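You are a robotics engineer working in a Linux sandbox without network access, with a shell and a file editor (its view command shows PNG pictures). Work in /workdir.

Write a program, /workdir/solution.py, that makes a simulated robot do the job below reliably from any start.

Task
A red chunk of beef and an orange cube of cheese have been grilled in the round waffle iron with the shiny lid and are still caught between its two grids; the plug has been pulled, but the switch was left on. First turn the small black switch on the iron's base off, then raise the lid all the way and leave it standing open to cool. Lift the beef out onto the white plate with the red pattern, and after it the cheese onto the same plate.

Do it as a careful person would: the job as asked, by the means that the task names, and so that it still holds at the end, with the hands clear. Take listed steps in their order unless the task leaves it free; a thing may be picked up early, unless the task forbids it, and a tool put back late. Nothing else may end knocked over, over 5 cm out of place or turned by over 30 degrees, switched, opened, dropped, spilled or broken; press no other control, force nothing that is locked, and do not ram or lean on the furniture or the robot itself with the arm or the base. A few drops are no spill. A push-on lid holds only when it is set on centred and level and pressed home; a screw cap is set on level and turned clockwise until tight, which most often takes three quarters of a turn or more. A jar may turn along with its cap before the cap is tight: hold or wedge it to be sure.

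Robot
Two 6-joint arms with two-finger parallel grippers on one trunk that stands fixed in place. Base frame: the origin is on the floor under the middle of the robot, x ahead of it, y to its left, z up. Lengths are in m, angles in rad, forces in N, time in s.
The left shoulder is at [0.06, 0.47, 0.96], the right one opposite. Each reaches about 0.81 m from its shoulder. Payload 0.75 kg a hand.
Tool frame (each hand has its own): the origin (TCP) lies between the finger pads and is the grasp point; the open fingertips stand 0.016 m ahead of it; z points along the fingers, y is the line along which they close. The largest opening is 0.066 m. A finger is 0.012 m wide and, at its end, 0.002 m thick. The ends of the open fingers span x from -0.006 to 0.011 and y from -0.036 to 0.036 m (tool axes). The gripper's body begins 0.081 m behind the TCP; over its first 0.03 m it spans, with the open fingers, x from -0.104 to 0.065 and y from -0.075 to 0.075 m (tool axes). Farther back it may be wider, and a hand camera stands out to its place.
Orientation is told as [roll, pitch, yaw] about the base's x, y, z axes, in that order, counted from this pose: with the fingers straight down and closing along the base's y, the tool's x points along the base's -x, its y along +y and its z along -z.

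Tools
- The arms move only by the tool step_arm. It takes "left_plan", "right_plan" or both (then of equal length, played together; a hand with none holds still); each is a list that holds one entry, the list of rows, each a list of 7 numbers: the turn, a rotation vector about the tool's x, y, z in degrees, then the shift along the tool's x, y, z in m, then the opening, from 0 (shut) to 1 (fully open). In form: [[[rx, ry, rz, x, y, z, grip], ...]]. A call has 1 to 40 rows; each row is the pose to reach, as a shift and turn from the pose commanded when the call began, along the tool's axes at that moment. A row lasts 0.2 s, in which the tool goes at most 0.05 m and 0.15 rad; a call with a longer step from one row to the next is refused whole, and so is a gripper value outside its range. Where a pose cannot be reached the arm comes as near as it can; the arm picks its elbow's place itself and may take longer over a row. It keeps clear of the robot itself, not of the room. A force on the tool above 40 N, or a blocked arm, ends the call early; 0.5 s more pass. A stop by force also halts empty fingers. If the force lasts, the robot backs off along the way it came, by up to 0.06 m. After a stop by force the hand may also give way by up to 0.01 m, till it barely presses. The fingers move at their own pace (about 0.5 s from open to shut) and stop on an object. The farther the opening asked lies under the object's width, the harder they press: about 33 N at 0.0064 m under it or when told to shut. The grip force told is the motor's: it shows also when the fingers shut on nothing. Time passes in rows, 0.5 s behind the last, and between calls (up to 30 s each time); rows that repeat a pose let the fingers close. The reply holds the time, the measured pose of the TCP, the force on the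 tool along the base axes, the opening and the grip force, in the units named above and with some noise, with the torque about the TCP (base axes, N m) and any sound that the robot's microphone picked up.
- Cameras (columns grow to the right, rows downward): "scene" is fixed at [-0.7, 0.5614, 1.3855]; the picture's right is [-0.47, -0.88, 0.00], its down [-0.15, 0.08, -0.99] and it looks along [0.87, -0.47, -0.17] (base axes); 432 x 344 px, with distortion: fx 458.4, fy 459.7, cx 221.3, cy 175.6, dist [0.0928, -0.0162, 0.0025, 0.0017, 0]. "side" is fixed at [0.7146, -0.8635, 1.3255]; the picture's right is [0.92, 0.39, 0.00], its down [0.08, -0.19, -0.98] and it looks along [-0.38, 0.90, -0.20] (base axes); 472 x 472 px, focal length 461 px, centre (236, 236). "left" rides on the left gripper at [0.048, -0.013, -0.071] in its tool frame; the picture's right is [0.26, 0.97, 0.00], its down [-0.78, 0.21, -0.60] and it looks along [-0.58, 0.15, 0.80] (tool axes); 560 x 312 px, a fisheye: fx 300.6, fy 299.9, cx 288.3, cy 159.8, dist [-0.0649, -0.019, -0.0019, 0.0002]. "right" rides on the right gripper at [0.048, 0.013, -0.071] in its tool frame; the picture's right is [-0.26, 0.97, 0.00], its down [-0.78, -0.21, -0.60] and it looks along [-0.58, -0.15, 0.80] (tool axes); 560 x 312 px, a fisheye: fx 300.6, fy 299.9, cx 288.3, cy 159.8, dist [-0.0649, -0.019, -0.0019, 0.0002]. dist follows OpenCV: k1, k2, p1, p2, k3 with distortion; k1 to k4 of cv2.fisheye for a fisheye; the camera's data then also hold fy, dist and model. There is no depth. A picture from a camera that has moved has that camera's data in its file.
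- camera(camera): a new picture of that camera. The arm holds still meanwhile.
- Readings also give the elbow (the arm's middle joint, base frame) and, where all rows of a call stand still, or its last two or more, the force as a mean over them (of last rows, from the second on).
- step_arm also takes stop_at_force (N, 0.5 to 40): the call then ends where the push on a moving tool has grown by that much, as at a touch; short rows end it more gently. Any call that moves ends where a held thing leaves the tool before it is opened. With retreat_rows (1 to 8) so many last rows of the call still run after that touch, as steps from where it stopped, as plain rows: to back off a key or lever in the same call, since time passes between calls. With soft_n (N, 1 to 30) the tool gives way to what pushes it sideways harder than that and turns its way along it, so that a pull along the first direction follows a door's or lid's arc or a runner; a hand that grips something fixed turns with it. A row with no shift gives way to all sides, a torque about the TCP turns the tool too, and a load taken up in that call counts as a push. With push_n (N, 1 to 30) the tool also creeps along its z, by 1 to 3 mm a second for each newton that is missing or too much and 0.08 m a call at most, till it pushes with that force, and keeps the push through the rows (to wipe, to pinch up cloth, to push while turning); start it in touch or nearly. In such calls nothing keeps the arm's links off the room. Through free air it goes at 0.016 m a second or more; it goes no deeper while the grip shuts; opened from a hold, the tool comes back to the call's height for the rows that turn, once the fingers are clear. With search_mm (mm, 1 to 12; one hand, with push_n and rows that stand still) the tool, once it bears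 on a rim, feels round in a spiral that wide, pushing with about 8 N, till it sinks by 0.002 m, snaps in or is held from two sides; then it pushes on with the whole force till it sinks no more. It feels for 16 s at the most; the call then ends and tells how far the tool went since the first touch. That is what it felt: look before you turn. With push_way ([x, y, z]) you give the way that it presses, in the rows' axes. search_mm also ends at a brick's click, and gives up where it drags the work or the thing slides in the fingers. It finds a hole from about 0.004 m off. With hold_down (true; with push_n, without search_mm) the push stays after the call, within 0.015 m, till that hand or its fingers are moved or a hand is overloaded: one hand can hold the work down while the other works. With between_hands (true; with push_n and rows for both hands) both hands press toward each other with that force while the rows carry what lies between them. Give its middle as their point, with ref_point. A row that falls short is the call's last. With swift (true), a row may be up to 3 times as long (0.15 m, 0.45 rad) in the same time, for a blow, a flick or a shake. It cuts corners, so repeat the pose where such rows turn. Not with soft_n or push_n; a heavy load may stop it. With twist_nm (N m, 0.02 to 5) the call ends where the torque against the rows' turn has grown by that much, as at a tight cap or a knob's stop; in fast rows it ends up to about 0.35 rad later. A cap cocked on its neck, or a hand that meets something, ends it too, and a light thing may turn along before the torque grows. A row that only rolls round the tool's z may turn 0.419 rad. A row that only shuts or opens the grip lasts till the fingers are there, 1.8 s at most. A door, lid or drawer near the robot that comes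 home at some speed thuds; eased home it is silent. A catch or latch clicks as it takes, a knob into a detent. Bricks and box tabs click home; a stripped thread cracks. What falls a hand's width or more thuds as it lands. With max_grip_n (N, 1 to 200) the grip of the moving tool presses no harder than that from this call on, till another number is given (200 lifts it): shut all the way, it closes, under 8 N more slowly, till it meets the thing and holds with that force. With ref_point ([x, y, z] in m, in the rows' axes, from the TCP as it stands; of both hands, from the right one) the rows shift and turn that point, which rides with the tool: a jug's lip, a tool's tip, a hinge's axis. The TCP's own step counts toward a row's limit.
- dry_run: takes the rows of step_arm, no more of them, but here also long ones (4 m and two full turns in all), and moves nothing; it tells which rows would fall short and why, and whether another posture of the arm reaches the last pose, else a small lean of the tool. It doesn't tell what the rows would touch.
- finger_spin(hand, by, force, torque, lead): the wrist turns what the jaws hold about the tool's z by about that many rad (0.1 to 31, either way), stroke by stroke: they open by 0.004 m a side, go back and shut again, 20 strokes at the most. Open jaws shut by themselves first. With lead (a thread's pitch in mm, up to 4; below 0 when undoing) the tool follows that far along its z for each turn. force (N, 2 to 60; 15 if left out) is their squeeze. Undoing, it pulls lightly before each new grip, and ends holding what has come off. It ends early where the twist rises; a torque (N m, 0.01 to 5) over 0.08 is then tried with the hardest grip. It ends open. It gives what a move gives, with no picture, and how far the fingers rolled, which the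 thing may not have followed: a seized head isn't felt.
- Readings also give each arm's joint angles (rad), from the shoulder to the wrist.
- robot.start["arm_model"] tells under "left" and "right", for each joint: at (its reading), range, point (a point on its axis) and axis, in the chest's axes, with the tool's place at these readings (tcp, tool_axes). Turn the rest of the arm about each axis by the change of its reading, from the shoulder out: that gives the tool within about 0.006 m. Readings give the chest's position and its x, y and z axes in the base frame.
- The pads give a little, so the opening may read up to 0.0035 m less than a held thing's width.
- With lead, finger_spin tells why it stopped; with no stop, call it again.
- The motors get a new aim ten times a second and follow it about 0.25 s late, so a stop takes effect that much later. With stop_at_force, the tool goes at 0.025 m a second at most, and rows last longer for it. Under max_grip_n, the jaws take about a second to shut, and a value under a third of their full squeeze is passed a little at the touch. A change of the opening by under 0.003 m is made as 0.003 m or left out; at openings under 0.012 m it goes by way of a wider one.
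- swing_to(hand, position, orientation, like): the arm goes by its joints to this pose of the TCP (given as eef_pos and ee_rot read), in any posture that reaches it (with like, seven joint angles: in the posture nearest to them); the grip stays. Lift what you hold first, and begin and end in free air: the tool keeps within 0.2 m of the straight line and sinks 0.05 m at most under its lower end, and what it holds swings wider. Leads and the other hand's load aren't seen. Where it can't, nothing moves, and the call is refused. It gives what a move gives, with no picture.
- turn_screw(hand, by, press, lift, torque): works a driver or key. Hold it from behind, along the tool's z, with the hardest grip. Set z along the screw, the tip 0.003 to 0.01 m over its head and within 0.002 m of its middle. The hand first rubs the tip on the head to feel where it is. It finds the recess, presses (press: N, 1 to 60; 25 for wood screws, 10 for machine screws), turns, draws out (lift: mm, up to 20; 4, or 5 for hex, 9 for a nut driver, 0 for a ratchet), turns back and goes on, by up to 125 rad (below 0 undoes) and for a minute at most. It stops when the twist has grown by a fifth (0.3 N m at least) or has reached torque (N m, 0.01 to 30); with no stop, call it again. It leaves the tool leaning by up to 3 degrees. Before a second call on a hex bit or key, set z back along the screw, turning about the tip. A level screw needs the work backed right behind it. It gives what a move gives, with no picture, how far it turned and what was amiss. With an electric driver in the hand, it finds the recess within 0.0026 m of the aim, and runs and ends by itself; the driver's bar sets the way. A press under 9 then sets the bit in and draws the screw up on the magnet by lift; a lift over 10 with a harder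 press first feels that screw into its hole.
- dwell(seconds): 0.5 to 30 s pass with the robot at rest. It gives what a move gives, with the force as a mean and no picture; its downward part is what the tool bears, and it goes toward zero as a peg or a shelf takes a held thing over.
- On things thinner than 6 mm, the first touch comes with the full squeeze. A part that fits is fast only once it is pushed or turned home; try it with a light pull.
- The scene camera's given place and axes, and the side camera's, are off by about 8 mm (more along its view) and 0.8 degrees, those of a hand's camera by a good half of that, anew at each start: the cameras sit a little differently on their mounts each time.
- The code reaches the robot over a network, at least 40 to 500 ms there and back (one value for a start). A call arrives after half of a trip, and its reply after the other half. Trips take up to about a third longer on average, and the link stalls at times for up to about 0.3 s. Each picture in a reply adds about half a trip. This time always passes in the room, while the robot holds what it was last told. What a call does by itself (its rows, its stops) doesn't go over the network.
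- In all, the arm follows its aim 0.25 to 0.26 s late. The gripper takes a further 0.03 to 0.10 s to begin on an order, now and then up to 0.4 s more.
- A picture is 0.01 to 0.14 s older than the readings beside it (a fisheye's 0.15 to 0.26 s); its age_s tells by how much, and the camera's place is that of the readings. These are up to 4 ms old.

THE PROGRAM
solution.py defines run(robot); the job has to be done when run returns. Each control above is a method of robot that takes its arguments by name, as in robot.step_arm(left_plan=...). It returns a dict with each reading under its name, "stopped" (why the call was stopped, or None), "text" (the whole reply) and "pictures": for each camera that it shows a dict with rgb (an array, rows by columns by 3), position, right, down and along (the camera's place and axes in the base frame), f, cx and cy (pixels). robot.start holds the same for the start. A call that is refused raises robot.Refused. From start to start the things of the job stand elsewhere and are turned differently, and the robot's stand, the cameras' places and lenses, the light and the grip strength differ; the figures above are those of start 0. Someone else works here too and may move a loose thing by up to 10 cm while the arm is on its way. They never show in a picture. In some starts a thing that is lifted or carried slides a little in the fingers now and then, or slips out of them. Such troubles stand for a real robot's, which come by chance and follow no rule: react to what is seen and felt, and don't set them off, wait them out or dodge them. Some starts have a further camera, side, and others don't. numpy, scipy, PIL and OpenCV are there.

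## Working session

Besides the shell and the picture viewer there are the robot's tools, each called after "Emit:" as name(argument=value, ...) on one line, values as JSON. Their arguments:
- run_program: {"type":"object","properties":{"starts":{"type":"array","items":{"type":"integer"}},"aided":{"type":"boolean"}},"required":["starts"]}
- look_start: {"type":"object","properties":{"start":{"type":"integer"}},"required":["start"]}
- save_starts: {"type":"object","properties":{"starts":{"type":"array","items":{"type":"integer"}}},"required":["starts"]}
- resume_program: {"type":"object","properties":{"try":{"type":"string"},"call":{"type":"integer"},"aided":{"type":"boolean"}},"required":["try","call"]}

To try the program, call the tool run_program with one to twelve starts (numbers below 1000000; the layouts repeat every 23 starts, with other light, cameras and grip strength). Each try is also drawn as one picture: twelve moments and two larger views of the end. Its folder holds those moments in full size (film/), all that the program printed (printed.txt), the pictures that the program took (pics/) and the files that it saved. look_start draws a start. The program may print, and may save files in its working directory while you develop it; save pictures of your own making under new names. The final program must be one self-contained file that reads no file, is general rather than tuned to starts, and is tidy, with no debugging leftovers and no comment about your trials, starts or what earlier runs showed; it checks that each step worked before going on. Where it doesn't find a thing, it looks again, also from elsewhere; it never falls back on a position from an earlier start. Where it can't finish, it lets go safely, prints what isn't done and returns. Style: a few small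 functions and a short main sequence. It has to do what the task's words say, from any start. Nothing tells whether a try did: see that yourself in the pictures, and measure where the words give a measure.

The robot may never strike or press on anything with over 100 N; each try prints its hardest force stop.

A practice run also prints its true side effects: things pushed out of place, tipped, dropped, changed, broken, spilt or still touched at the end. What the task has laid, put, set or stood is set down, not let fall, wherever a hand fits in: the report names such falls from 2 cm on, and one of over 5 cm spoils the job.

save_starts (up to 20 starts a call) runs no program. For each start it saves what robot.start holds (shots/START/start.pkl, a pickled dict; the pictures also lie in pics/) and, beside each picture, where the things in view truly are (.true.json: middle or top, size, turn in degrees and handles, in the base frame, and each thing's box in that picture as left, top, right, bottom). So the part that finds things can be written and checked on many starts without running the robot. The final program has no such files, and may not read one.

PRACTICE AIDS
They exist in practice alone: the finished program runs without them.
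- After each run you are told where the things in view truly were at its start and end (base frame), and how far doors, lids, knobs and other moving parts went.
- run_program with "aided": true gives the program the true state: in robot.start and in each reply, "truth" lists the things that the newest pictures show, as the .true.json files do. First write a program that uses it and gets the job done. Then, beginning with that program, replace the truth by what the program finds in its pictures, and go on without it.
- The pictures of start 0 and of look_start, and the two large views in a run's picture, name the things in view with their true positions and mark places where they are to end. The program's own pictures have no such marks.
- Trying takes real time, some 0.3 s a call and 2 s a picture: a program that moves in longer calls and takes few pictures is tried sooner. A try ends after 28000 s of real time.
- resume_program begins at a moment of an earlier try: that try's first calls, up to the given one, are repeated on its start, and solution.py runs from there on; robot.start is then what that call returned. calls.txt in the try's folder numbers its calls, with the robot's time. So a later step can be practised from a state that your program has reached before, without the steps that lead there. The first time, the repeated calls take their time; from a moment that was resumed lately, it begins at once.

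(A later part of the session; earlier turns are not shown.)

```bash
cd /workdir; sed -n 1,420p dev/sol.py
```

```text
"""Switch the waffle iron off, open its lid, and lift the beef and then the cheese onto the plate.

The hand cameras find the things by fitting their outlines to the pictures. The same fits
calibrate the arms, whose readings differ from where the hands truly are. Every step is
checked in a new picture and repeated if it has not worked.
Lengths are in metres, angles in degrees.
"""
from collections import namedtuple
from contextlib import suppress
from copy import copy
from functools import partial
from itertools import chain, product

import cv2
import numpy as np
from scipy.optimize import least_squares
from scipy.spatial.transform import Rotation

X, Y, Z = np.eye(3)

# The iron, from the counter under its middle; x points from its front to its hinge.
HINGE, LEVER_PIVOT = np.array([.102, 0, .077]), np.array([-.103, 0, .025])
HANDLE = np.array([[-.0921, .0342, .0828], [-.1182, .0295, .0828], [-.1263, .0211, .0828], [-.1358, 0, .0828]])
LID_OPEN, LEVER_OFF = 100, -25
PAN_FLOOR, PLATE_WELL = .05, .005
IRON_PROFILE = [0, .080, .082, .094, .096, .111, .112], [PAN_FLOOR, PAN_FLOOR, .072, .072, .046, .046, 0]
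PLATE_PROFILE = [0, .05, .09, .092], [PLATE_WELL, PLATE_WELL, .022, 0]
FOOD_SIZES = {"beef": (.035, .045, .030), "cheese": (.030, .036, .028)}
EDGE_ROUNDING = .004
GOOD_MATCH = {"fingers": .75, "iron": .68, "plate": .75}

# The hand, in tool axes; the y of a finger counts from the middle of its pad.
FULL_OPENING = .066
FINGERTIP = np.array([[-.0018, -.0003, .017], [.008, -.0003, .017], [-.0018, .0013, .017], [.008, .0013, .017],
                      [-.0116, .0023, -.011], [.016, .0023, -.011], [-.008, .0129, -.011], [.0138, .0129, -.011]])
FINGER_ROOT = np.array([[-.028, .004, -.055], [.029, .004, -.055], [-.028, .03, -.055], [.029, .03, -.055]])
FINGER_EDGES = np.vstack(np.linspace(FINGERTIP, np.r_[FINGERTIP[4:], FINGER_ROOT], 5))
HAND_BODY = np.array(list(product([-.104, 0, .065], np.linspace(-.075, .075, 7), [-.081, -.111]))
                     + list(product([.062], [-.03, 0, .03], [-.064])))
TIP, PINCH = np.array([.003, 0, .017]), np.array([.003, 0, .008])


class Trouble(Exception):
    """A move or a look has not worked."""


class NotFound(Trouble):
    """Both arms have looked for a thing from all around, in vain."""


class FalseAlarm(Trouble):
    """A stop caused by the joints' friction, which reads as a large force along a stretched arm."""


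# ---------------------------------------------------------------- geometry

class Pose(namedtuple("Pose", "place axes")):
    def to_base(self, points):
        return points @ self.axes.T + self.place

    def to_local(self, points):
        return (points - self.place) @ self.axes

    def shifted(self, shift):
        return Pose(self.place + shift, self.axes)

    def backed(self, length):
        return self.shifted(-length * self.axes[:, 2])


Piece = namedtuple("Piece", "pose size")


def turn(vector):
    return cv2.Rodrigues(np.radians(vector))[0]


def turn_between(first, second):
    return Rotation.from_matrix(first.axes.T @ second.axes).as_rotvec(degrees=True)


def heading_of(vector):
    return np.degrees(np.arctan2(vector[1], vector[0]))


def aim(heading, dip, roll=0):
    """Tool axes that point along heading and dip; at roll 0 the camera is underneath."""
    return turn(Z * heading) @ turn(Y * dip) @ turn(X * roll) @ turn(Y * 90)


def pose_with(point, target, axes):
    """The pose that brings a point of the tool to the target."""
    return Pose(target - axes @ point, axes)


def ring(radius, height, count=36):
    angles = np.linspace(0, 2 * np.pi, count, endpoint=False)
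    return np.c_[radius * np.cos(angles), radius * np.sin(angles), np.full(count, height)]


def box(size):
    return np.array(list(product((-.5, .5), repeat=3))) * size


def ball(radius):
    return radius * np.vstack([ring(np.cos(up), np.sin(up), 10) for up in (-1.1, -.55, 0, .55, 1.1)] + [Z, -Z])


def both_fingers(points, opening):
    return [(points + Y * opening / 2) * [1, side, 1] for side in (1, -1)]


def hinged(points, angle):
    return (points - HINGE) @ turn(Y * angle).T + HINGE


PAN = [ring(.097, .0446), np.r_[ring(.0907, .0446), ring(.0907, .071)]]
LAMPS = [ball(.0055) * [.4, 1, 1] + [-.0956, y, .0254] for y in (.04, -.04)]
LEVER = box([.02, .0076, .0048]) - X * .0128
LID_DOME = np.r_[ring(.0931, .0799), ring(.0745, .0951), ring(.0466, .1024)]
LID_GRID = ring(.0852, .0715)
HANDLE_BARS = [np.r_[ball(.0064) + a, ball(.0064) + b] * [1, side, 1]
               for a, b in zip(HANDLE, HANDLE[1:]) for side in (1, -1)]
PLATE_LINE = ring(.0855, .0176, 72)
COMPASS = ring(1, 0, 24)[:, :2].T


# ---------------------------------------------------------------- what is known about the scene

class Scene:
    """A joint Gaussian estimate of where the things stand and of the arms' errors."""

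    def __init__(self, counter):
        self.slots, self.mean, self.cov = {}, np.zeros(0), np.zeros((0, 0))
        self.pieces, self.last_seen = {}, {}
        self.assume("counter", [counter], .004)
        self.assume("iron", [.5, 0, 0], .1)
        self.assume("lid", [5], 2)
        self.assume("lever", [-LEVER_OFF], 5)

    def assume(self, name, values, spread):
        """Start the estimate of one thing afresh."""
        if name not in self.slots:
            self.slots[name] = len(self.mean) + np.arange(len(values))
            self.mean, self.cov = np.pad(self.mean, (0, len(values))), np.pad(self.cov, (0, len(values)))
        slot = self.slots[name]
        self.mean[slot], self.cov[slot, :], self.cov[:, slot] = values, 0, 0
        self.loosen(name, spread)

    def loosen(self, name, spread):
        self.cov[self.slots[name], self.slots[name]] += np.square(spread)

    def varied(self, mean):
        other = copy(self)
        other.mean = mean
        return other

    def __getitem__(self, name):
        return self.mean[self.slots[name]]

    def pose(self, thing):
        x, y, heading = self[thing]
        return Pose(np.array([x, y, self["counter"][0]]), turn(Z * heading))

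    def things_at(self, point):
        return [thing for thing in ("iron", "plate") if np.linalg.norm(self[thing][:2] - point[:2]) < .1]

    def height(self, points, but=None):
        """The height of whatever stands under these points, leaving out one food."""
        points = np.atleast_2d(points)
        on_iron, on_plate = (self.pose(thing).to_local(points) for thing in ("iron", "plate"))
        under_lid = (np.abs(on_iron[:, 0] - .13) < .04) & (np.abs(on_iron[:, 1]) < .1)
        top = self["counter"] + np.max([np.interp(np.hypot(*on_iron.T[:2]), *IRON_PROFILE), .32 * under_lid,
                                        np.interp(np.hypot(*on_plate.T[:2]), *PLATE_PROFILE)], axis=0)
        for food, (pose, size) in self.pieces.items():
            if food != but:
                covered = (np.abs(pose.to_local(points)) < size / 2 + .005)[:, :2].all(1)
                top = np.where(covered, pose.place[2] + size[2] / 2, top)
        return top

    def shape(self, thing, view):
        """A thing as a list of convex parts, each given by its corners."""
        if thing == "fingers":
            return [view.tool(self).to_base(part) for part in both_fingers(FINGERTIP, view.opening)]
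        parts = [PLATE_LINE]
        if thing == "iron":
            angle = self["lid"][0]
            lid = hinged(LID_GRID, angle) if angle > 45 else np.r_[hinged(LID_DOME, angle), ring(.089, .07)]
            lever = LEVER @ turn(Y * self["lever"]).T + LEVER_PIVOT
            parts = PAN + LAMPS + [lid, lever] + [hinged(bar, angle) for bar in HANDLE_BARS]
        pose = self.pose(thing)
        return [pose.to_base(part) for part in parts]


# ---------------------------------------------------------------- the arms

class Arm:
    """One arm, steered by true poses: it makes up for its reading errors and its joints' lag."""

    def __init__(self, robot, side, scene):
        self.robot, self.side, self.scene = robot, side, scene
        self.outward = 1 if side == "left" else -1
        model, picture = robot.start["arm_model"][side], robot.start["pictures"][side]
        pivots = np.vstack([np.array(model["point"])[[1, 3, 5]], model["tcp"]])
        self.shoulder = pivots[0] + robot.start["chest position"]
        self.lengths = np.linalg.norm(np.diff(pivots, axis=0), axis=1)
        self.read(robot.start)
        travel = np.degrees(np.array(model["range"]).T - model["at"])[:, [0, 1, 3, 4, 5, 6]]
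        self.low, self.high = self.joints + travel[0] + 3, self.joints + travel[1] - 3
        self.low[2:5], self.high[3] = (13, -140, 15), 140  # no straight elbow, no straight or flipped wrist
        self.home, self.commanded, self.way = self.joints, self.joints, np.zeros(6)
        self.grip, self.calibrated = 1, False
        self.lag = np.array([[0, -.08, .3, 0, 0, 0], [.2, .6, .5, .2, .25, .2]]).T  # per joint: offset, friction
        self.lag_cov = np.array([np.diag([.3, .3 * friction]) ** 2 for friction in self.lag[:, 1]])
        tool = self.forward(self.joints)
        camera_axes = np.array([picture["right"], picture["down"], picture["along"]]).T
        self.mount = Pose(tool.to_local(picture["position"]), Rotation.from_matrix(tool.axes.T @ camera_axes).as_matrix())
        self.first_view = View(self, picture)
        scene.assume((side, "zero"), np.zeros(6), [1, 1.2, 1.2, 2, 2, 2])
        scene.assume((side, "sag"), [.12, .12], .15)
        scene.assume((side, "play"), np.zeros(6), 0)
        scene.assume((side, "mount"), np.zeros(6), [.006] * 3 + [.3] * 3)

    def read(self, reply):
        axes = Rotation.from_euler("xyz", reply[self.side + "_ee_rot"]).as_matrix() @ np.diag([-1, 1, -1])
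        self.joints = self.inverse(Pose(np.array(reply[self.side + "_eef_pos"]), axes))
        self.opening = float(reply[self.side + "_width"])

    def forward(self, joints):
        upper = turn(Z * joints[0]) @ turn(Y * joints[1])
        fore = upper @ turn(Y * joints[2])
        axes = fore @ turn(X * joints[3]) @ turn(Y * joints[4]) @ turn(X * joints[5]) @ turn(Y * 90)
        return Pose(self.shoulder + self.lengths @ [upper[:, 0], fore[:, 0], axes[:, 2]], axes)

    def inverse(self, pose):
        upper, fore, hand = self.lengths
        wrist = pose.backed(hand).place - self.shoulder
        bend = np.arccos(np.clip((wrist @ wrist - upper ** 2 - fore ** 2) / (2 * upper * fore), -1, 1))
        rise = np.arctan2(wrist[2], np.hypot(*wrist[:2])) + np.arctan2(fore * np.sin(bend), upper + fore * np.cos(bend))
        arm = [heading_of(wrist), -np.degrees(rise), np.degrees(bend)]
        rest = (turn(Z * arm[0]) @ turn(Y * (arm[1] + arm[2]))).T @ pose.axes @ turn(Y * -90)
        return np.r_[arm, Rotation.from_matrix(rest).as_euler("XYX", degrees=True)]

    @staticmethod
    def load(joints):
        """Roughly the torques of the arm's weight on shoulder and elbow."""
        elbow = 3.7 * np.cos(np.radians(joints[1] + joints[2]))
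        return np.array([elbow + 6 * np.cos(np.radians(joints[1])), elbow])

    def error(self, joints, scene):
        """How far the true joint angles are from these readings."""
        sag = scene[self.side, "sag"] * self.load(joints)
        return scene[self.side, "zero"] + scene[self.side, "play"] + np.r_[0, sag, 0, 0, 0]

    @property
    def pose(self):
        return self.forward(self.joints + self.error(self.joints, self.scene))

    @property
    def holding(self):
        return self.grip == 0 and self.opening > .015

    def heading_to(self, point):
        return heading_of(point - self.shoulder)

    def reaches(self, *poses):
        return all((self.low < joints).all() and (joints < self.high).all() for joints in map(self.inverse, poses))

    def strain(self, pose):
        """A cost for postures with a nearly straight elbow or wrist, or a twisted forearm."""
        _, _, elbow, twist, wrist, _ = self.inverse(pose)
        return (max(0, 35 - elbow) / 12) ** 2 + (max(0, 25 - wrist) / 12) ** 2 + (twist / 70) ** 2

    def readings_for(self, pose):
        joints = self.inverse(pose)
        return joints - self.error(joints, self.scene)

    def trail(self, joints, way):
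        """How far the joints rest from their command after moving this way (-1 to 1 each)."""
        weight = np.r_[0, self.load(joints)[0], 0, 0, 0, 0]
        return self.lag[:, 0] + .18 * weight - (self.lag[:, 1] + .08 * weight) * way

    def learn_lag(self, travelled):
        surprise = np.clip(self.joints - self.commanded - self.trail(self.joints, self.way), -3, 3)
        self.lag_cov += np.diag([.06 + .01 * travelled, .02 + .003 * travelled]) ** 2
        for k in np.flatnonzero(np.abs(self.way) == 1):
            effect = np.array([1, -self.way[k]])
            gain = self.lag_cov[k] @ effect / (effect @ self.lag_cov[k] @ effect + .15 ** 2)
            self.lag[k] += gain * surprise[k]
            self.lag_cov[k] -= np.outer(gain, effect @ self.lag_cov[k])

    def send(self, commands, **options):
        origin = self.forward(self.commanded)
        rows = [np.r_[turn_between(origin, pose), origin.to_local(pose.place), self.grip].tolist()
                for pose in map(self.forward, commands)]
        reply = self.robot.step_arm(**{self.side + "_plan": [rows]}, **options)
        self.read(reply)
        self.commanded = commands[-1]
        stop = reply["stopped"] or ("a pose is out of reach" if "hand out of reach" in reply["text"] else None)
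        if stop:
            self.commanded, self.way = self.joints, np.zeros(6)
            self.lag_cov += np.diag([.5, 0]) ** 2
            force, arm = np.array(reply[self.side + "_force"]), self.pose.backed(self.lengths[2]).place - self.shoulder
            lengthwise = abs(force @ arm) > .85 * np.linalg.norm(force) * np.linalg.norm(arm)
            harmless = "force on the tool" in stop and lengthwise and self.joints[2] < 45
            raise (FalseAlarm if harmless else Trouble)(stop)

    def drive(self, path, touching=False, false_alarms=4):
        """Go through these joint readings, in rows as long as step_arm allows."""
        start, commands = self.joints, [self.commanded]
        for before, joints in zip([start] + path, path):
            self.way = np.clip(self.way + (joints - before) / .12, -1, 1)
            goal = joints - self.trail(joints, self.way)
            here, there = self.forward(commands[-1]), self.forward(goal)
            rows = max(np.linalg.norm(there.place - here.place) / .04, np.linalg.norm(turn_between(here, there)) / 7,
                       np.abs(goal - commands[-1]).max() / 10)
            commands += list(np.linspace(commands[-1], goal, int(rows) + 2)[1:])
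        try:
            for k in range(1, len(commands), 40):
                self.send(commands[k:k + 40])
        except FalseAlarm:
            if not false_alarms:
                raise
            reached = np.linalg.norm(path - self.joints, axis=1).argmin()
            return self.drive(path[min(reached + 1, len(path) - 1):], touching, false_alarms - 1)
        if not touching:
            self.learn_lag(np.abs(self.joints - start).max())

    def swing(self, joints):
        """Go by the joints through free air, in an arch that keeps the hand from sinking on the way."""
        travel = np.abs(joints - self.joints).max()
        parts = np.linspace(0, 1, int(travel / 4) + 2)[1:]
        line, arch = self.joints + np.outer(parts, joints - self.joints), np.sin(np.pi * parts) * min(1, travel / 40)
        lowest = min(self.forward(end).place[2] for end in (self.joints, joints)) - .01
        for lift in range(7, 32, 4):
            path = list(line + np.outer(arch, [0, -lift, 6, 0, 0, 0]))
            if all(self.forward(step).place[2] > lowest for step in path):
                break
        #D if lift > 7: print("   arch", lift)
        self.drive(path)

    def move(self, *poses, step=.015, touching=False):
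        """Go through these poses along straight lines."""
        path = []
        for here, there in zip((self.pose,) + poses, poses):
            shift, spin = there.place - here.place, turn_between(here, there)
            steps = int(max(np.linalg.norm(shift) / step, np.linalg.norm(spin) / 4)) + 2
            path += [self.readings_for(Pose(here.place + part * shift, here.axes @ turn(part * spin)))
                     for part in np.linspace(0, 1, steps)[1:]]
        self.drive(path, touching)

    def settle(self, pose, **options):
        """Go to a pose in free air and correct what is left over."""
        for _ in range(3):
            self.move(pose, **options)
            if np.linalg.norm(self.pose.place - pose.place) < .002:
                return

    def set_opening(self, opening, force=20):
        self.grip = min(1, opening / FULL_OPENING)
        with suppress(FalseAlarm):
            self.send([self.commanded], max_grip_n=force)

    def park(self):
        if np.abs(self.joints - self.home).max() > 5:
            self.swing(self.home)

    def forget_play(self):
        """The joints' play is another in each posture."""
        self.scene.assume((self.side, "play"), np.zeros(6), [.12, .12, .12, .25, .3, .3])

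    def look(self):
        self.forget_play()
        return View(self, self.robot.camera(camera=self.side)["pictures"][self.side])

    def viewpoint(self, target, distance, elevation, heading, roll):
        """The pose in which the camera sees the target from this direction, just clear of the fingertips."""
        sight, along = self.mount.axes @ turn(X * 10) @ Z, aim(heading, elevation)[:, 2]
        axes = aim(heading, elevation + 25 * (roll == 0), roll)
        axes = Rotation.align_vectors([along], [axes @ sight])[0].as_matrix() @ axes
        return pose_with(self.mount.place, target - distance * along, axes)

    def look_at(self, target, distance, elevation, heading, roll=0):
        """A view of the target from about that direction, in an easy posture; None if there is none."""
        options = []
        for steeper, aside in product(range(-16, 17, 8), repeat=2):
            pose = self.viewpoint(target, distance, elevation + steeper, heading + aside, roll)
            clear_of_cupboard = pose.backed(self.lengths[2]).place[0] < self.scene["iron"][0] + .1
            if self.reaches(pose) and clear_of_cupboard:
                options.append((abs(steeper) / 8 + abs(aside) / 6 + 2 * self.strain(pose), pose))
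        if not options:
            return None
        self.swing(self.readings_for(min(options, key=lambda option: option[0])[1]))
        return self.look()


# ---------------------------------------------------------------- seeing

class View:
    """A picture of a hand camera, with the arm's readings at that moment."""

    def __init__(self, arm, picture):
        self.arm, self.picture = arm, picture
        self.joints, self.opening, self.holding = arm.joints, arm.opening, arm.holding
        rgb = picture["rgb"].astype(np.float32)
        self.brightness = np.sqrt(rgb.mean(2))
        self.blueness = 50 * (rgb[..., 2] - rgb[..., 0]) / (rgb.mean(2) + 60)
        self.lens = np.array([[picture["f"], 0, picture["cx"]], [0, picture["fy"], picture["cy"]], [0, 0, 1]])

    def tool(self, scene):
        return self.arm.forward(self.joints + self.arm.error(self.joints, scene))

    def camera(self, scene):
        tool, mount, error = self.tool(scene), self.arm.mount, scene[self.arm.side, "mount"]
        return Pose(tool.to_base(mount.place + error[:3]), tool.axes @ turn(error[3:]) @ mount.axes)

    def project(self, points):
        """The pixels of points given in the camera's axes."""
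        off_axis = np.hypot(points[:, 0], points[:, 1]) + 1e-9
        angle = np.arctan2(off_axis, points[:, 2])
```

```bash
cd /workdir; sed -n 420,790p dev/sol.py
```

```text
        angle = np.arctan2(off_axis, points[:, 2])
        radius = angle * np.polyval(np.r_[self.picture["dist"][::-1], 1], np.minimum(angle, 1.3) ** 2)
        return points[:, :2] * (radius / off_axis)[:, None] @ self.lens[:2, :2] + self.lens[:2, 2]

    def ray(self, pixel):
        """The direction of a pixel in the camera's axes."""
        flat = cv2.fisheye.undistortPoints(np.array([[pixel]], float), self.lens, np.array(self.picture["dist"]))
        return np.r_[flat.ravel(), 1]

    def blinds(self, scene):
        """The convex parts of the hand that hide what is behind them."""
        parts = both_fingers(np.r_[FINGERTIP, FINGER_ROOT], self.opening) + [box([.045] * 3) + PINCH] * self.holding
        return [self.tool(scene).to_base(part) for part in parts]

    def contrast(self, thing, pixels, normals, scale):
        """How clearly the thing's outline shows at these pixels: the plate's blue line, or a dark thing's edge."""
        image = cv2.GaussianBlur(self.blueness if thing == "plate" else self.brightness, (0, 0), .7 * scale)

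        def tone(offset):
            where = np.float32(pixels + offset * normals)
            return cv2.remap(image, where[..., 0], where[..., 1], cv2.INTER_LINEAR, borderMode=cv2.BORDER_REPLICATE)
        if thing == "plate":
            return tone(0) - np.maximum(tone(2 + scale), tone(-2 - scale))
        return tone(scale) - tone(-scale)


def outline(scene, view, thing):
    """Points on the thing's visible outline: as (corner, corner, share between them), pixels and normals."""
    camera, parts = view.camera(scene), scene.shape(thing, view)
    solids = [camera.to_local(part) for part in parts + view.blinds(scene) * (thing != "fingers")]
    corners, starts = np.vstack(solids), np.cumsum([0] + [len(solid) for solid in solids])
    flat, pixels = corners[:, :2] / np.maximum(corners[:, 2:], .004), view.project(corners)
    hulls = [a + cv2.convexHull(np.float32(flat[a:b]), returnPoints=False)[:, 0] for a, b in zip(starts, starts[1:])]
    first, second = np.concatenate(hulls), np.concatenate([np.roll(hull, -1) for hull in hulls])
    lengths = np.minimum(np.linalg.norm(pixels[second] - pixels[first], axis=1), 300) * (first < starts[len(parts)])
    if thing == "fingers":
        lengths *= (first % 8 < 4) | (second % 8 < 4)  # the fingers go on behind their tips
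    ends = np.cumsum(lengths)
    marks = np.arange(2, ends[-1], 4)
    side = np.searchsorted(ends, marks)
    first, second, share = first[side], second[side], 1 - (ends[side] - marks) / lengths[side]
    points = between(corners, first, second, share)
    pixels = view.project(points)
    along = view.project(between(corners, first, second, share + .01)) - pixels
    normals = along[:, ::-1] * [1, -1] / (np.linalg.norm(along, axis=1)[:, None] + 1e-12)
    seen = (pixels > 5).all(1) & (pixels < np.array(view.brightness.shape[::-1]) - 5).all(1)
    seen &= points[:, 2] > .55 * np.linalg.norm(points, axis=1)
    for k, hull in enumerate(hulls):
        outward = (flat[np.roll(hull, -1)] - flat[hull])[:, ::-1] * [1, -1]
        outward /= np.linalg.norm(outward, axis=1)[:, None] + 1e-12
        gap = (points[:, :2] / np.maximum(points[:, 2:], .004) @ outward.T - (flat[hull] * outward).sum(1)).max(1)
        seen &= (starts[k] <= first) & (first < starts[k + 1]) | (gap > (.001 if k < len(parts) else .02))
    return (first[seen], second[seen], share[seen]), pixels[seen], normals[seen]


def between(corners, first, second, share):
    return corners[first] + (corners[second] - corners[first]) * share[:, None]


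def best_shift(scene, view, thing):
    """How well, and with what shift in pixels, the thing's expected outline matches the picture."""
    _, pixels, normals = outline(scene, view, thing)
    if len(pixels) < 25:
        return -np.inf, np.zeros(2)
    reach = 50 if thing == "fingers" else 30
    shifts = np.array(list(product(range(-reach, reach + 1, 2), repeat=2)))
    match = np.clip(view.contrast(thing, pixels + shifts[:, None], normals, 2) / 1.5, 0, 1)
    scores = (match - .5).sum(1)
    return scores.max(), shifts[scores.argmax()]


def nearest_edges(view, thing, pixels, normals, reach):
    """For each outline point, how far along its normal the picture's edge lies, and whether there is one."""
    steps = np.arange(-reach, reach + .1, .5)
    clear = view.contrast(thing, pixels[:, None] + normals[:, None] * steps[:, None], normals[:, None], 1)
    peaks = (clear >= np.roll(clear, 1, 1)) & (clear > np.roll(clear, -1, 1)) & (clear > .8) & (np.abs(steps) < reach)
    merit = peaks * np.sqrt(np.abs(clear)) * np.exp(-(steps / reach) ** 2)
    return steps[merit.argmax(1)], peaks.any(1)


def fitted(scene, view, thing, guess=None):
    """The share of the thing's outline that can be made to match the picture (an iterated Kalman step), and how."""
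    names = [(view.arm.side, "mount")]
    if thing != "fingers":
        names += [(view.arm.side, name) for name in ("zero", "sag", "play")] + ["counter", thing]
        names += ["lid", "lever"] * (thing == "iron")
    free = np.concatenate([scene.slots[name] for name in names])
    prior, nudges = scene.cov[np.ix_(free, free)], 1e-6 * np.eye(len(scene.mean))[free]
    mean = scene.mean if guess is None else guess
    shift = best_shift(scene.varied(mean), view, thing)[1]
    for reach, tolerance in (12, 100), (13, 8), (12, 5), (8, 3), (5, 2), (4, 1.5), (3, 1):
        marks, pixels, normals = outline(scene.varied(mean), view, thing)
        if len(pixels) < 25:
            return 0, scene.mean, scene.cov
        offsets, found = nearest_edges(view, thing, pixels + shift, normals, reach)
        misses, shift = offsets + normals @ shift, np.zeros(2)

        def across(values):
            other = scene.varied(values)
            points = between(np.vstack(other.shape(thing, view)), *marks)
            return (view.project(view.camera(other).to_local(points)) * normals).sum(1)
        slopes = (np.array([across(mean + nudge) for nudge in nudges]) - across(mean)).T / 1e-6
        weighted = slopes.T * found / (1 + (misses / tolerance) ** 2) / 2 ** 2
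        blend = np.linalg.inv(np.eye(len(free)) + weighted @ slopes @ prior)
        pull = blend @ weighted @ (misses + slopes @ (mean - scene.mean)[free])
        mean = scene.mean + scene.cov[:, free] @ pull
    matched, surprise = np.mean(found & (np.abs(offsets) <= 1.5)), pull @ prior @ pull
    #D print("   fit", thing, len(pixels), "matched %.2f surprise %.1f" % (matched, surprise)); show(view, pixels, found & (np.abs(offsets) <= 1.5))
    cov = scene.cov - scene.cov[:, free] @ blend @ weighted @ slopes @ scene.cov[free]
    return matched * (surprise < 30), mean, cov


def fit(scene, view, thing, result=None):
    """Update the scene from this view if the thing's outline matches well."""
    matched, mean, cov = result or fitted(scene, view, thing)
    if matched >= GOOD_MATCH[thing]:
        scene.mean, scene.cov = mean, cov
    return matched >= GOOD_MATCH[thing]


def scan(scene, view, thing, name, guesses, spread):
    """Restart one estimate from the guess with which the thing's outline matches the picture best."""
    def score(guess):
        scene.assume(name, guess, spread)
        return best_shift(scene, view, thing)[0]
    scene.assume(name, max(guesses, key=score), spread)


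def locate(scene, view, thing):
    """Update the thing from this view; if it is not where it is expected, search around there."""
    if view is None:
        return False
    if scene.cov[scene.slots[thing][0], scene.slots[thing][0]] < .03 ** 2 and fit(scene, view, thing):
        return True
    before, steps = (scene.mean.copy(), scene.cov.copy()), np.linspace(-.16, .16, 9)
    scan(scene, view, thing, thing, [scene[thing] + [x, y, 0] for x, y in product(steps, steps)], 0)
    place, results = scene[thing], []
    for heading in (0, -20, 20, -40, 40) if thing == "iron" else (0,):
        scene.assume(thing, place + Z * heading, [.03, .03, 8 * (thing == "iron")])
        results.append(fitted(scene, view, thing))
    scene.mean, scene.cov = before
    return fit(scene, view, thing, max(results, key=lambda result: result[0]))


def fit_fingers(scene, views):
    """Learn where the camera sits from the open fingers, which stay dark while the background changes."""
    view, results = copy(views[0]), []
    view.brightness = np.max([each.brightness for each in views], axis=0)
    for depth in np.linspace(-.024, .024, 9):
        guess = scene.mean.copy()
        guess[scene.slots[view.arm.side, "mount"][:3]] = depth * view.arm.mount.axes[:, 2]
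        results.append(fitted(scene, view, "fingers", guess))
    return fit(scene, view, "fingers", max(results, key=lambda result: result[0]))


def borders(mask):
    return [line[:, 0] for line in cv2.findContours(mask, cv2.RETR_EXTERNAL, cv2.CHAIN_APPROX_SIMPLE)[0]]


def blobs(view, food):
    """The outlines of the patches that have this food's colour, without small things that cling to them."""
    red, green, blue = cv2.GaussianBlur(view.picture["rgb"].astype(np.float32), (0, 0), 1).transpose(2, 0, 1)
    if food == "beef":
        mask = red - green - np.abs(green - blue) > .2 * (red + 25)
    else:
        mask = np.min([(red - blue) / .53, (green - blue) / .2, (red - green) / .08], axis=0) > red + 25
    mask = cv2.medianBlur(np.uint8(mask), 3)
    for line in borders(cv2.morphologyEx(mask, cv2.MORPH_CLOSE, np.ones((5, 5)))):
        radius = int(.14 * np.sqrt(cv2.contourArea(line)))
        if radius >= 2:
            disc = cv2.getStructuringElement(cv2.MORPH_ELLIPSE, (2 * radius + 1,) * 2)
            yield from borders(cv2.morphologyEx(cv2.fillPoly(0 * mask, [line], 1), cv2.MORPH_OPEN, disc))


def overhang(view, camera, corners, blob):
    """By how many millimetres a rounded box reaches beyond a blob, in each direction of the picture."""
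    corners = camera.to_local(corners)
    pixel = np.linalg.norm(corners.mean(0)) / view.picture["f"]
    return 1000 * (((view.project(corners) @ COMPASS).max(0) - (blob @ COMPASS).max(0)) * pixel + EDGE_ROUNDING)


def fit_piece(view, camera, blob, size, centre, heading):
    """The cost and the pose of an upright box of this size that fills the blob."""
    corners = box(size - 2 * EDGE_ROUNDING)

    def pose(values):
        return Pose(np.r_[values[:2], centre[2]], turn(Z * values[2]))

    def misses(values):
        gaps = overhang(view, camera, pose(values).to_base(corners), blob)
        return gaps - np.clip(gaps.mean(), -1, 4.5)
    result = least_squares(misses, np.r_[centre[:2], heading], loss="soft_l1", x_scale=[1, 1, 3000], max_nfev=20)
    return result.cost, Piece(pose(result.x), size)


def spot_food(scene, view, food, near):
    """Look for the food near a point, lying on any of its faces; note where it is."""
    if view is None:
        return False
    camera, fits = view.camera(scene), []
    for blob, level in product(blobs(view, food), scene["counter"] + [PAN_FLOOR, PLATE_WELL / 2]):
        along = camera.axes @ view.ray(blob.mean(0))
        centre = camera.place + along * (level + .015 - camera.place[2]) / min(along[2], -.01)
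        area = cv2.contourArea(blob) * (np.linalg.norm(centre - camera.place) / view.picture["f"]) ** 2
        ground = scene.height(centre, but=food)[0]
        if np.linalg.norm((centre - near)[:2]) > .14 or abs(ground - level) > .03 or not .0006 < area < .0035:
            continue
        ground = min(ground, level + .01 * (level < scene["counter"] + PAN_FLOOR))
        for face, heading in product(range(3), (0, 45, 90, 135)):
            size = np.roll(FOOD_SIZES[food], face)
            cost, piece = fit_piece(view, camera, blob, size, np.r_[centre[:2], ground + size[2] / 2], heading)
            fits.append((cost + 3 * (face > 0), piece))
    cost, piece = min(fits, key=lambda entry: entry[0], default=(np.inf, None))
    #D print("   spot", food, "cost %.1f" % cost, piece and (piece.pose.place.round(4), round(heading_of(piece.pose.axes[:, 0])), piece.size))
    partly_hidden = any(np.linalg.norm(scene.pieces[other].pose.place - near) < .08 for other in scene.pieces.keys() - {food})
    if cost > (100 if partly_hidden else 35):
        return False
    scene.pieces[food], scene.last_seen[food] = piece, piece.pose.place
    return True


def piece_in_view(scene, view, food, corners):
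    """For a piece expected at these corners: its overhang by shift, and how much each direction points upward."""
    camera, middle = view.camera(scene), corners.mean(0)
    core = corners + (middle - corners) * 1.73 * EDGE_ROUNDING / np.linalg.norm(corners[0] - middle)
    centre = tuple(view.project(camera.to_local(core)).mean(0))
    depth, blob = max(((cv2.pointPolygonTest(line, centre, True), line) for line in blobs(view, food)),
                      key=lambda entry: entry[0], default=(-np.inf, None))
    if depth < -10:
        raise Trouble(f"the {food} is not where it is expected")
    up = Z @ camera.axes[:, :2]
    return lambda shift: overhang(view, camera, core + shift, blob), up @ COMPASS / np.linalg.norm(up)


def offset_seen(scene, view, food):
    """How far the piece lies from its estimate, across the line of sight; its lower edge may be hidden."""
    pose, size = scene.pieces[food]
    gaps, upward = piece_in_view(scene, view, food, pose.to_base(box(size)))
    across = view.camera(scene).axes[:, :2]

    def misses(shift):
        upper = gaps(across @ shift)[upward > -.3]
        return upper - np.clip(upper.mean(), -1, 4.5)
    result = least_squares(misses, [0, 0], loss="soft_l1", x_scale=.001)
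    #D print("   offset", food, "cost %.1f" % result.cost, (1000 * result.x).round(1), (1000 * across @ result.x).round(1))
    return across @ result.x * (result.cost < 20)


def slide_in_fingers(scene, view, food, corners):
    """How much lower than at its grasp the held piece hangs, judged by its lower edge."""
    gaps, upward = piece_in_view(scene, view, food, view.tool(scene).to_base(corners))
    return min(np.arange(-.002, .014, .0005), key=lambda slide: abs(np.median(gaps(-Z * slide)[upward < -.85])))


# ---------------------------------------------------------------- searching

def sweep(arms, targets, distance=.3):
    """Views of these points, one after the other, by one arm at a time."""
    for elevation, arm in product((55, 40), arms):
        others = [other for other in arms if other is not arm]
        if not others[0].holding:
            others[0].park()
            for target in targets(arm):
                far = max(distance, np.linalg.norm(target - arm.shoulder) - .3)
                view = arm.look_at(target, .2 if arm.holding else far, elevation, arm.heading_to(target))
                if view:
                    yield view, target


def around(point):
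    return lambda arm: [point + [x, y, 0] for x, y in product((0, -.08, .08), repeat=2)]


def find_iron(scene, arms):
    """Search the counter for the iron, and put the arm that is nearer to it first."""
    def counter(xs, ys):
        return lambda arm: [np.array([x, y * arm.outward, scene["counter"][0] + .06]) for x, y in product(xs, ys)]
    likely, other = counter([.47], [.22]), counter([.45, .62], [0, .42])
    for view, target in chain(sweep(arms, likely, .42), sweep(arms, other, .42)):
        scene.assume("iron", [*target[:2], 0], .1)
        if locate(scene, view, "iron"):
            arms.sort(key=lambda arm: np.linalg.norm(arm.shoulder[:2] - scene["iron"][:2]))
            if calibrate(scene, arms):
                return
    raise NotFound("the iron is not to be found")


def calibrate(scene, arms):
    """Learn the first arm's errors by looking at its fingers over the counter and at the iron from three sides."""
    arm, middle = arms[0], scene.pose("iron").to_base(np.array([-.02, 0, .06]))
    arms[1].park()
    beside = middle + Y * .2 * arm.outward
    plain = arm.look_at(beside, .32, 50, arm.heading_to(beside))
    distance = max(.3, np.linalg.norm(middle - arm.shoulder) - .42)
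    views = [arm.look_at(middle, distance + extra, 45, arm.heading_to(middle) + aside * arm.outward)
             for aside, extra in ((-25, 0), (25, .04), (0, -.03))]
    good_views = 0
    if fit_fingers(scene, [view for view in (arm.first_view, plain, *views) if view]):
        for view in views:
            arm.forget_play()
            good_views += locate(scene, view, "iron")
    arm.calibrated = good_views >= 2
    return arm.calibrated


def find(scene, arms, thing):
    """Look for a thing where it was last, then around there and from elsewhere."""
    for view, target in sweep(arms, around(scene.pose(thing).place + Z * .02)):
        if locate(scene, view, thing):
            return
    raise NotFound(f"the {thing} is not to be found")


def find_plate(scene, arms):
    """Search the counter on both sides of the iron for the plate."""
    def counter(arm):
        return [scene.pose("iron").to_base(np.array([0, y, .02])) for y in (-.3, .3, -.45, .45, -.6, .6)]
    for view, target in sweep(arms, counter):
        scene.assume("plate", [*target[:2], 0], [.1, .1, 0])
        if locate(scene, view, "plate"):
            return find(scene, arms, "plate")
    raise NotFound("the plate is not to be found")


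def find_food(scene, arms, food):
    """Look for the food where it was last, in the pan and on the plate, then around the first place."""
    pan = scene.pose("iron").place + Z * PAN_FLOOR
    last = scene.last_seen.get(food, pan)
    for view, target in sweep(arms, lambda arm: [last, pan, scene.pose("plate").place] + around(last)(arm)[1:]):
        for thing in scene.things_at(target):
            locate(scene, view, thing)
        if spot_food(scene, view, food, target):
            return scene.pieces[food]
    raise NotFound(f"the {food} is not to be found")


# ---------------------------------------------------------------- the switch and the lid

def front_heading(scene, arm, point):
    """A heading for work at the iron's front that keeps the wrist bent."""
    aside = (arm.heading_to(point) - scene["iron"][2]) * arm.outward
    return scene["iron"][2] + arm.outward * max(aside + 22, -30)


def watch_front(scene, arms):
    """Take a fresh look at the iron's front, with the hand turned as for the work there."""
    arm = arms[0]
    for distance in .22, .26, .3:
        front = scene.pose("iron").to_base(np.array([-.085, 0, .05]))
        view = arm.look_at(front, distance, 28, scene["iron"][2] - 38 * arm.outward, roll=90 * arm.outward)
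        if locate(scene, view, "iron"):
            return view
        find(scene, arms, "iron")
    raise Trouble("the iron's front is not to be seen")


def switch_is_off(scene, arms):
    scene.assume("lever", scene["lever"], 20)
    view = watch_front(scene, arms)
    scan(scene, view, "iron", "lever", [[angle] for angle in range(LEVER_OFF, 1 - LEVER_OFF, 5)], 8)
    return fit(scene, view, "iron") and scene["lever"][0] < LEVER_OFF + 5


def push_down(arm, above, goal):
    """Press toward a pose; while the hand stays above it, press anew, harder and against the hand's drift."""
    command = goal.shifted(-Z * .006)
    for _ in range(3):
        arm.settle(above)
        arm.move(command, step=.006, touching=True)
        miss = goal.to_base(TIP) - arm.pose.to_base(TIP)
        if miss[2] > -.004:
```

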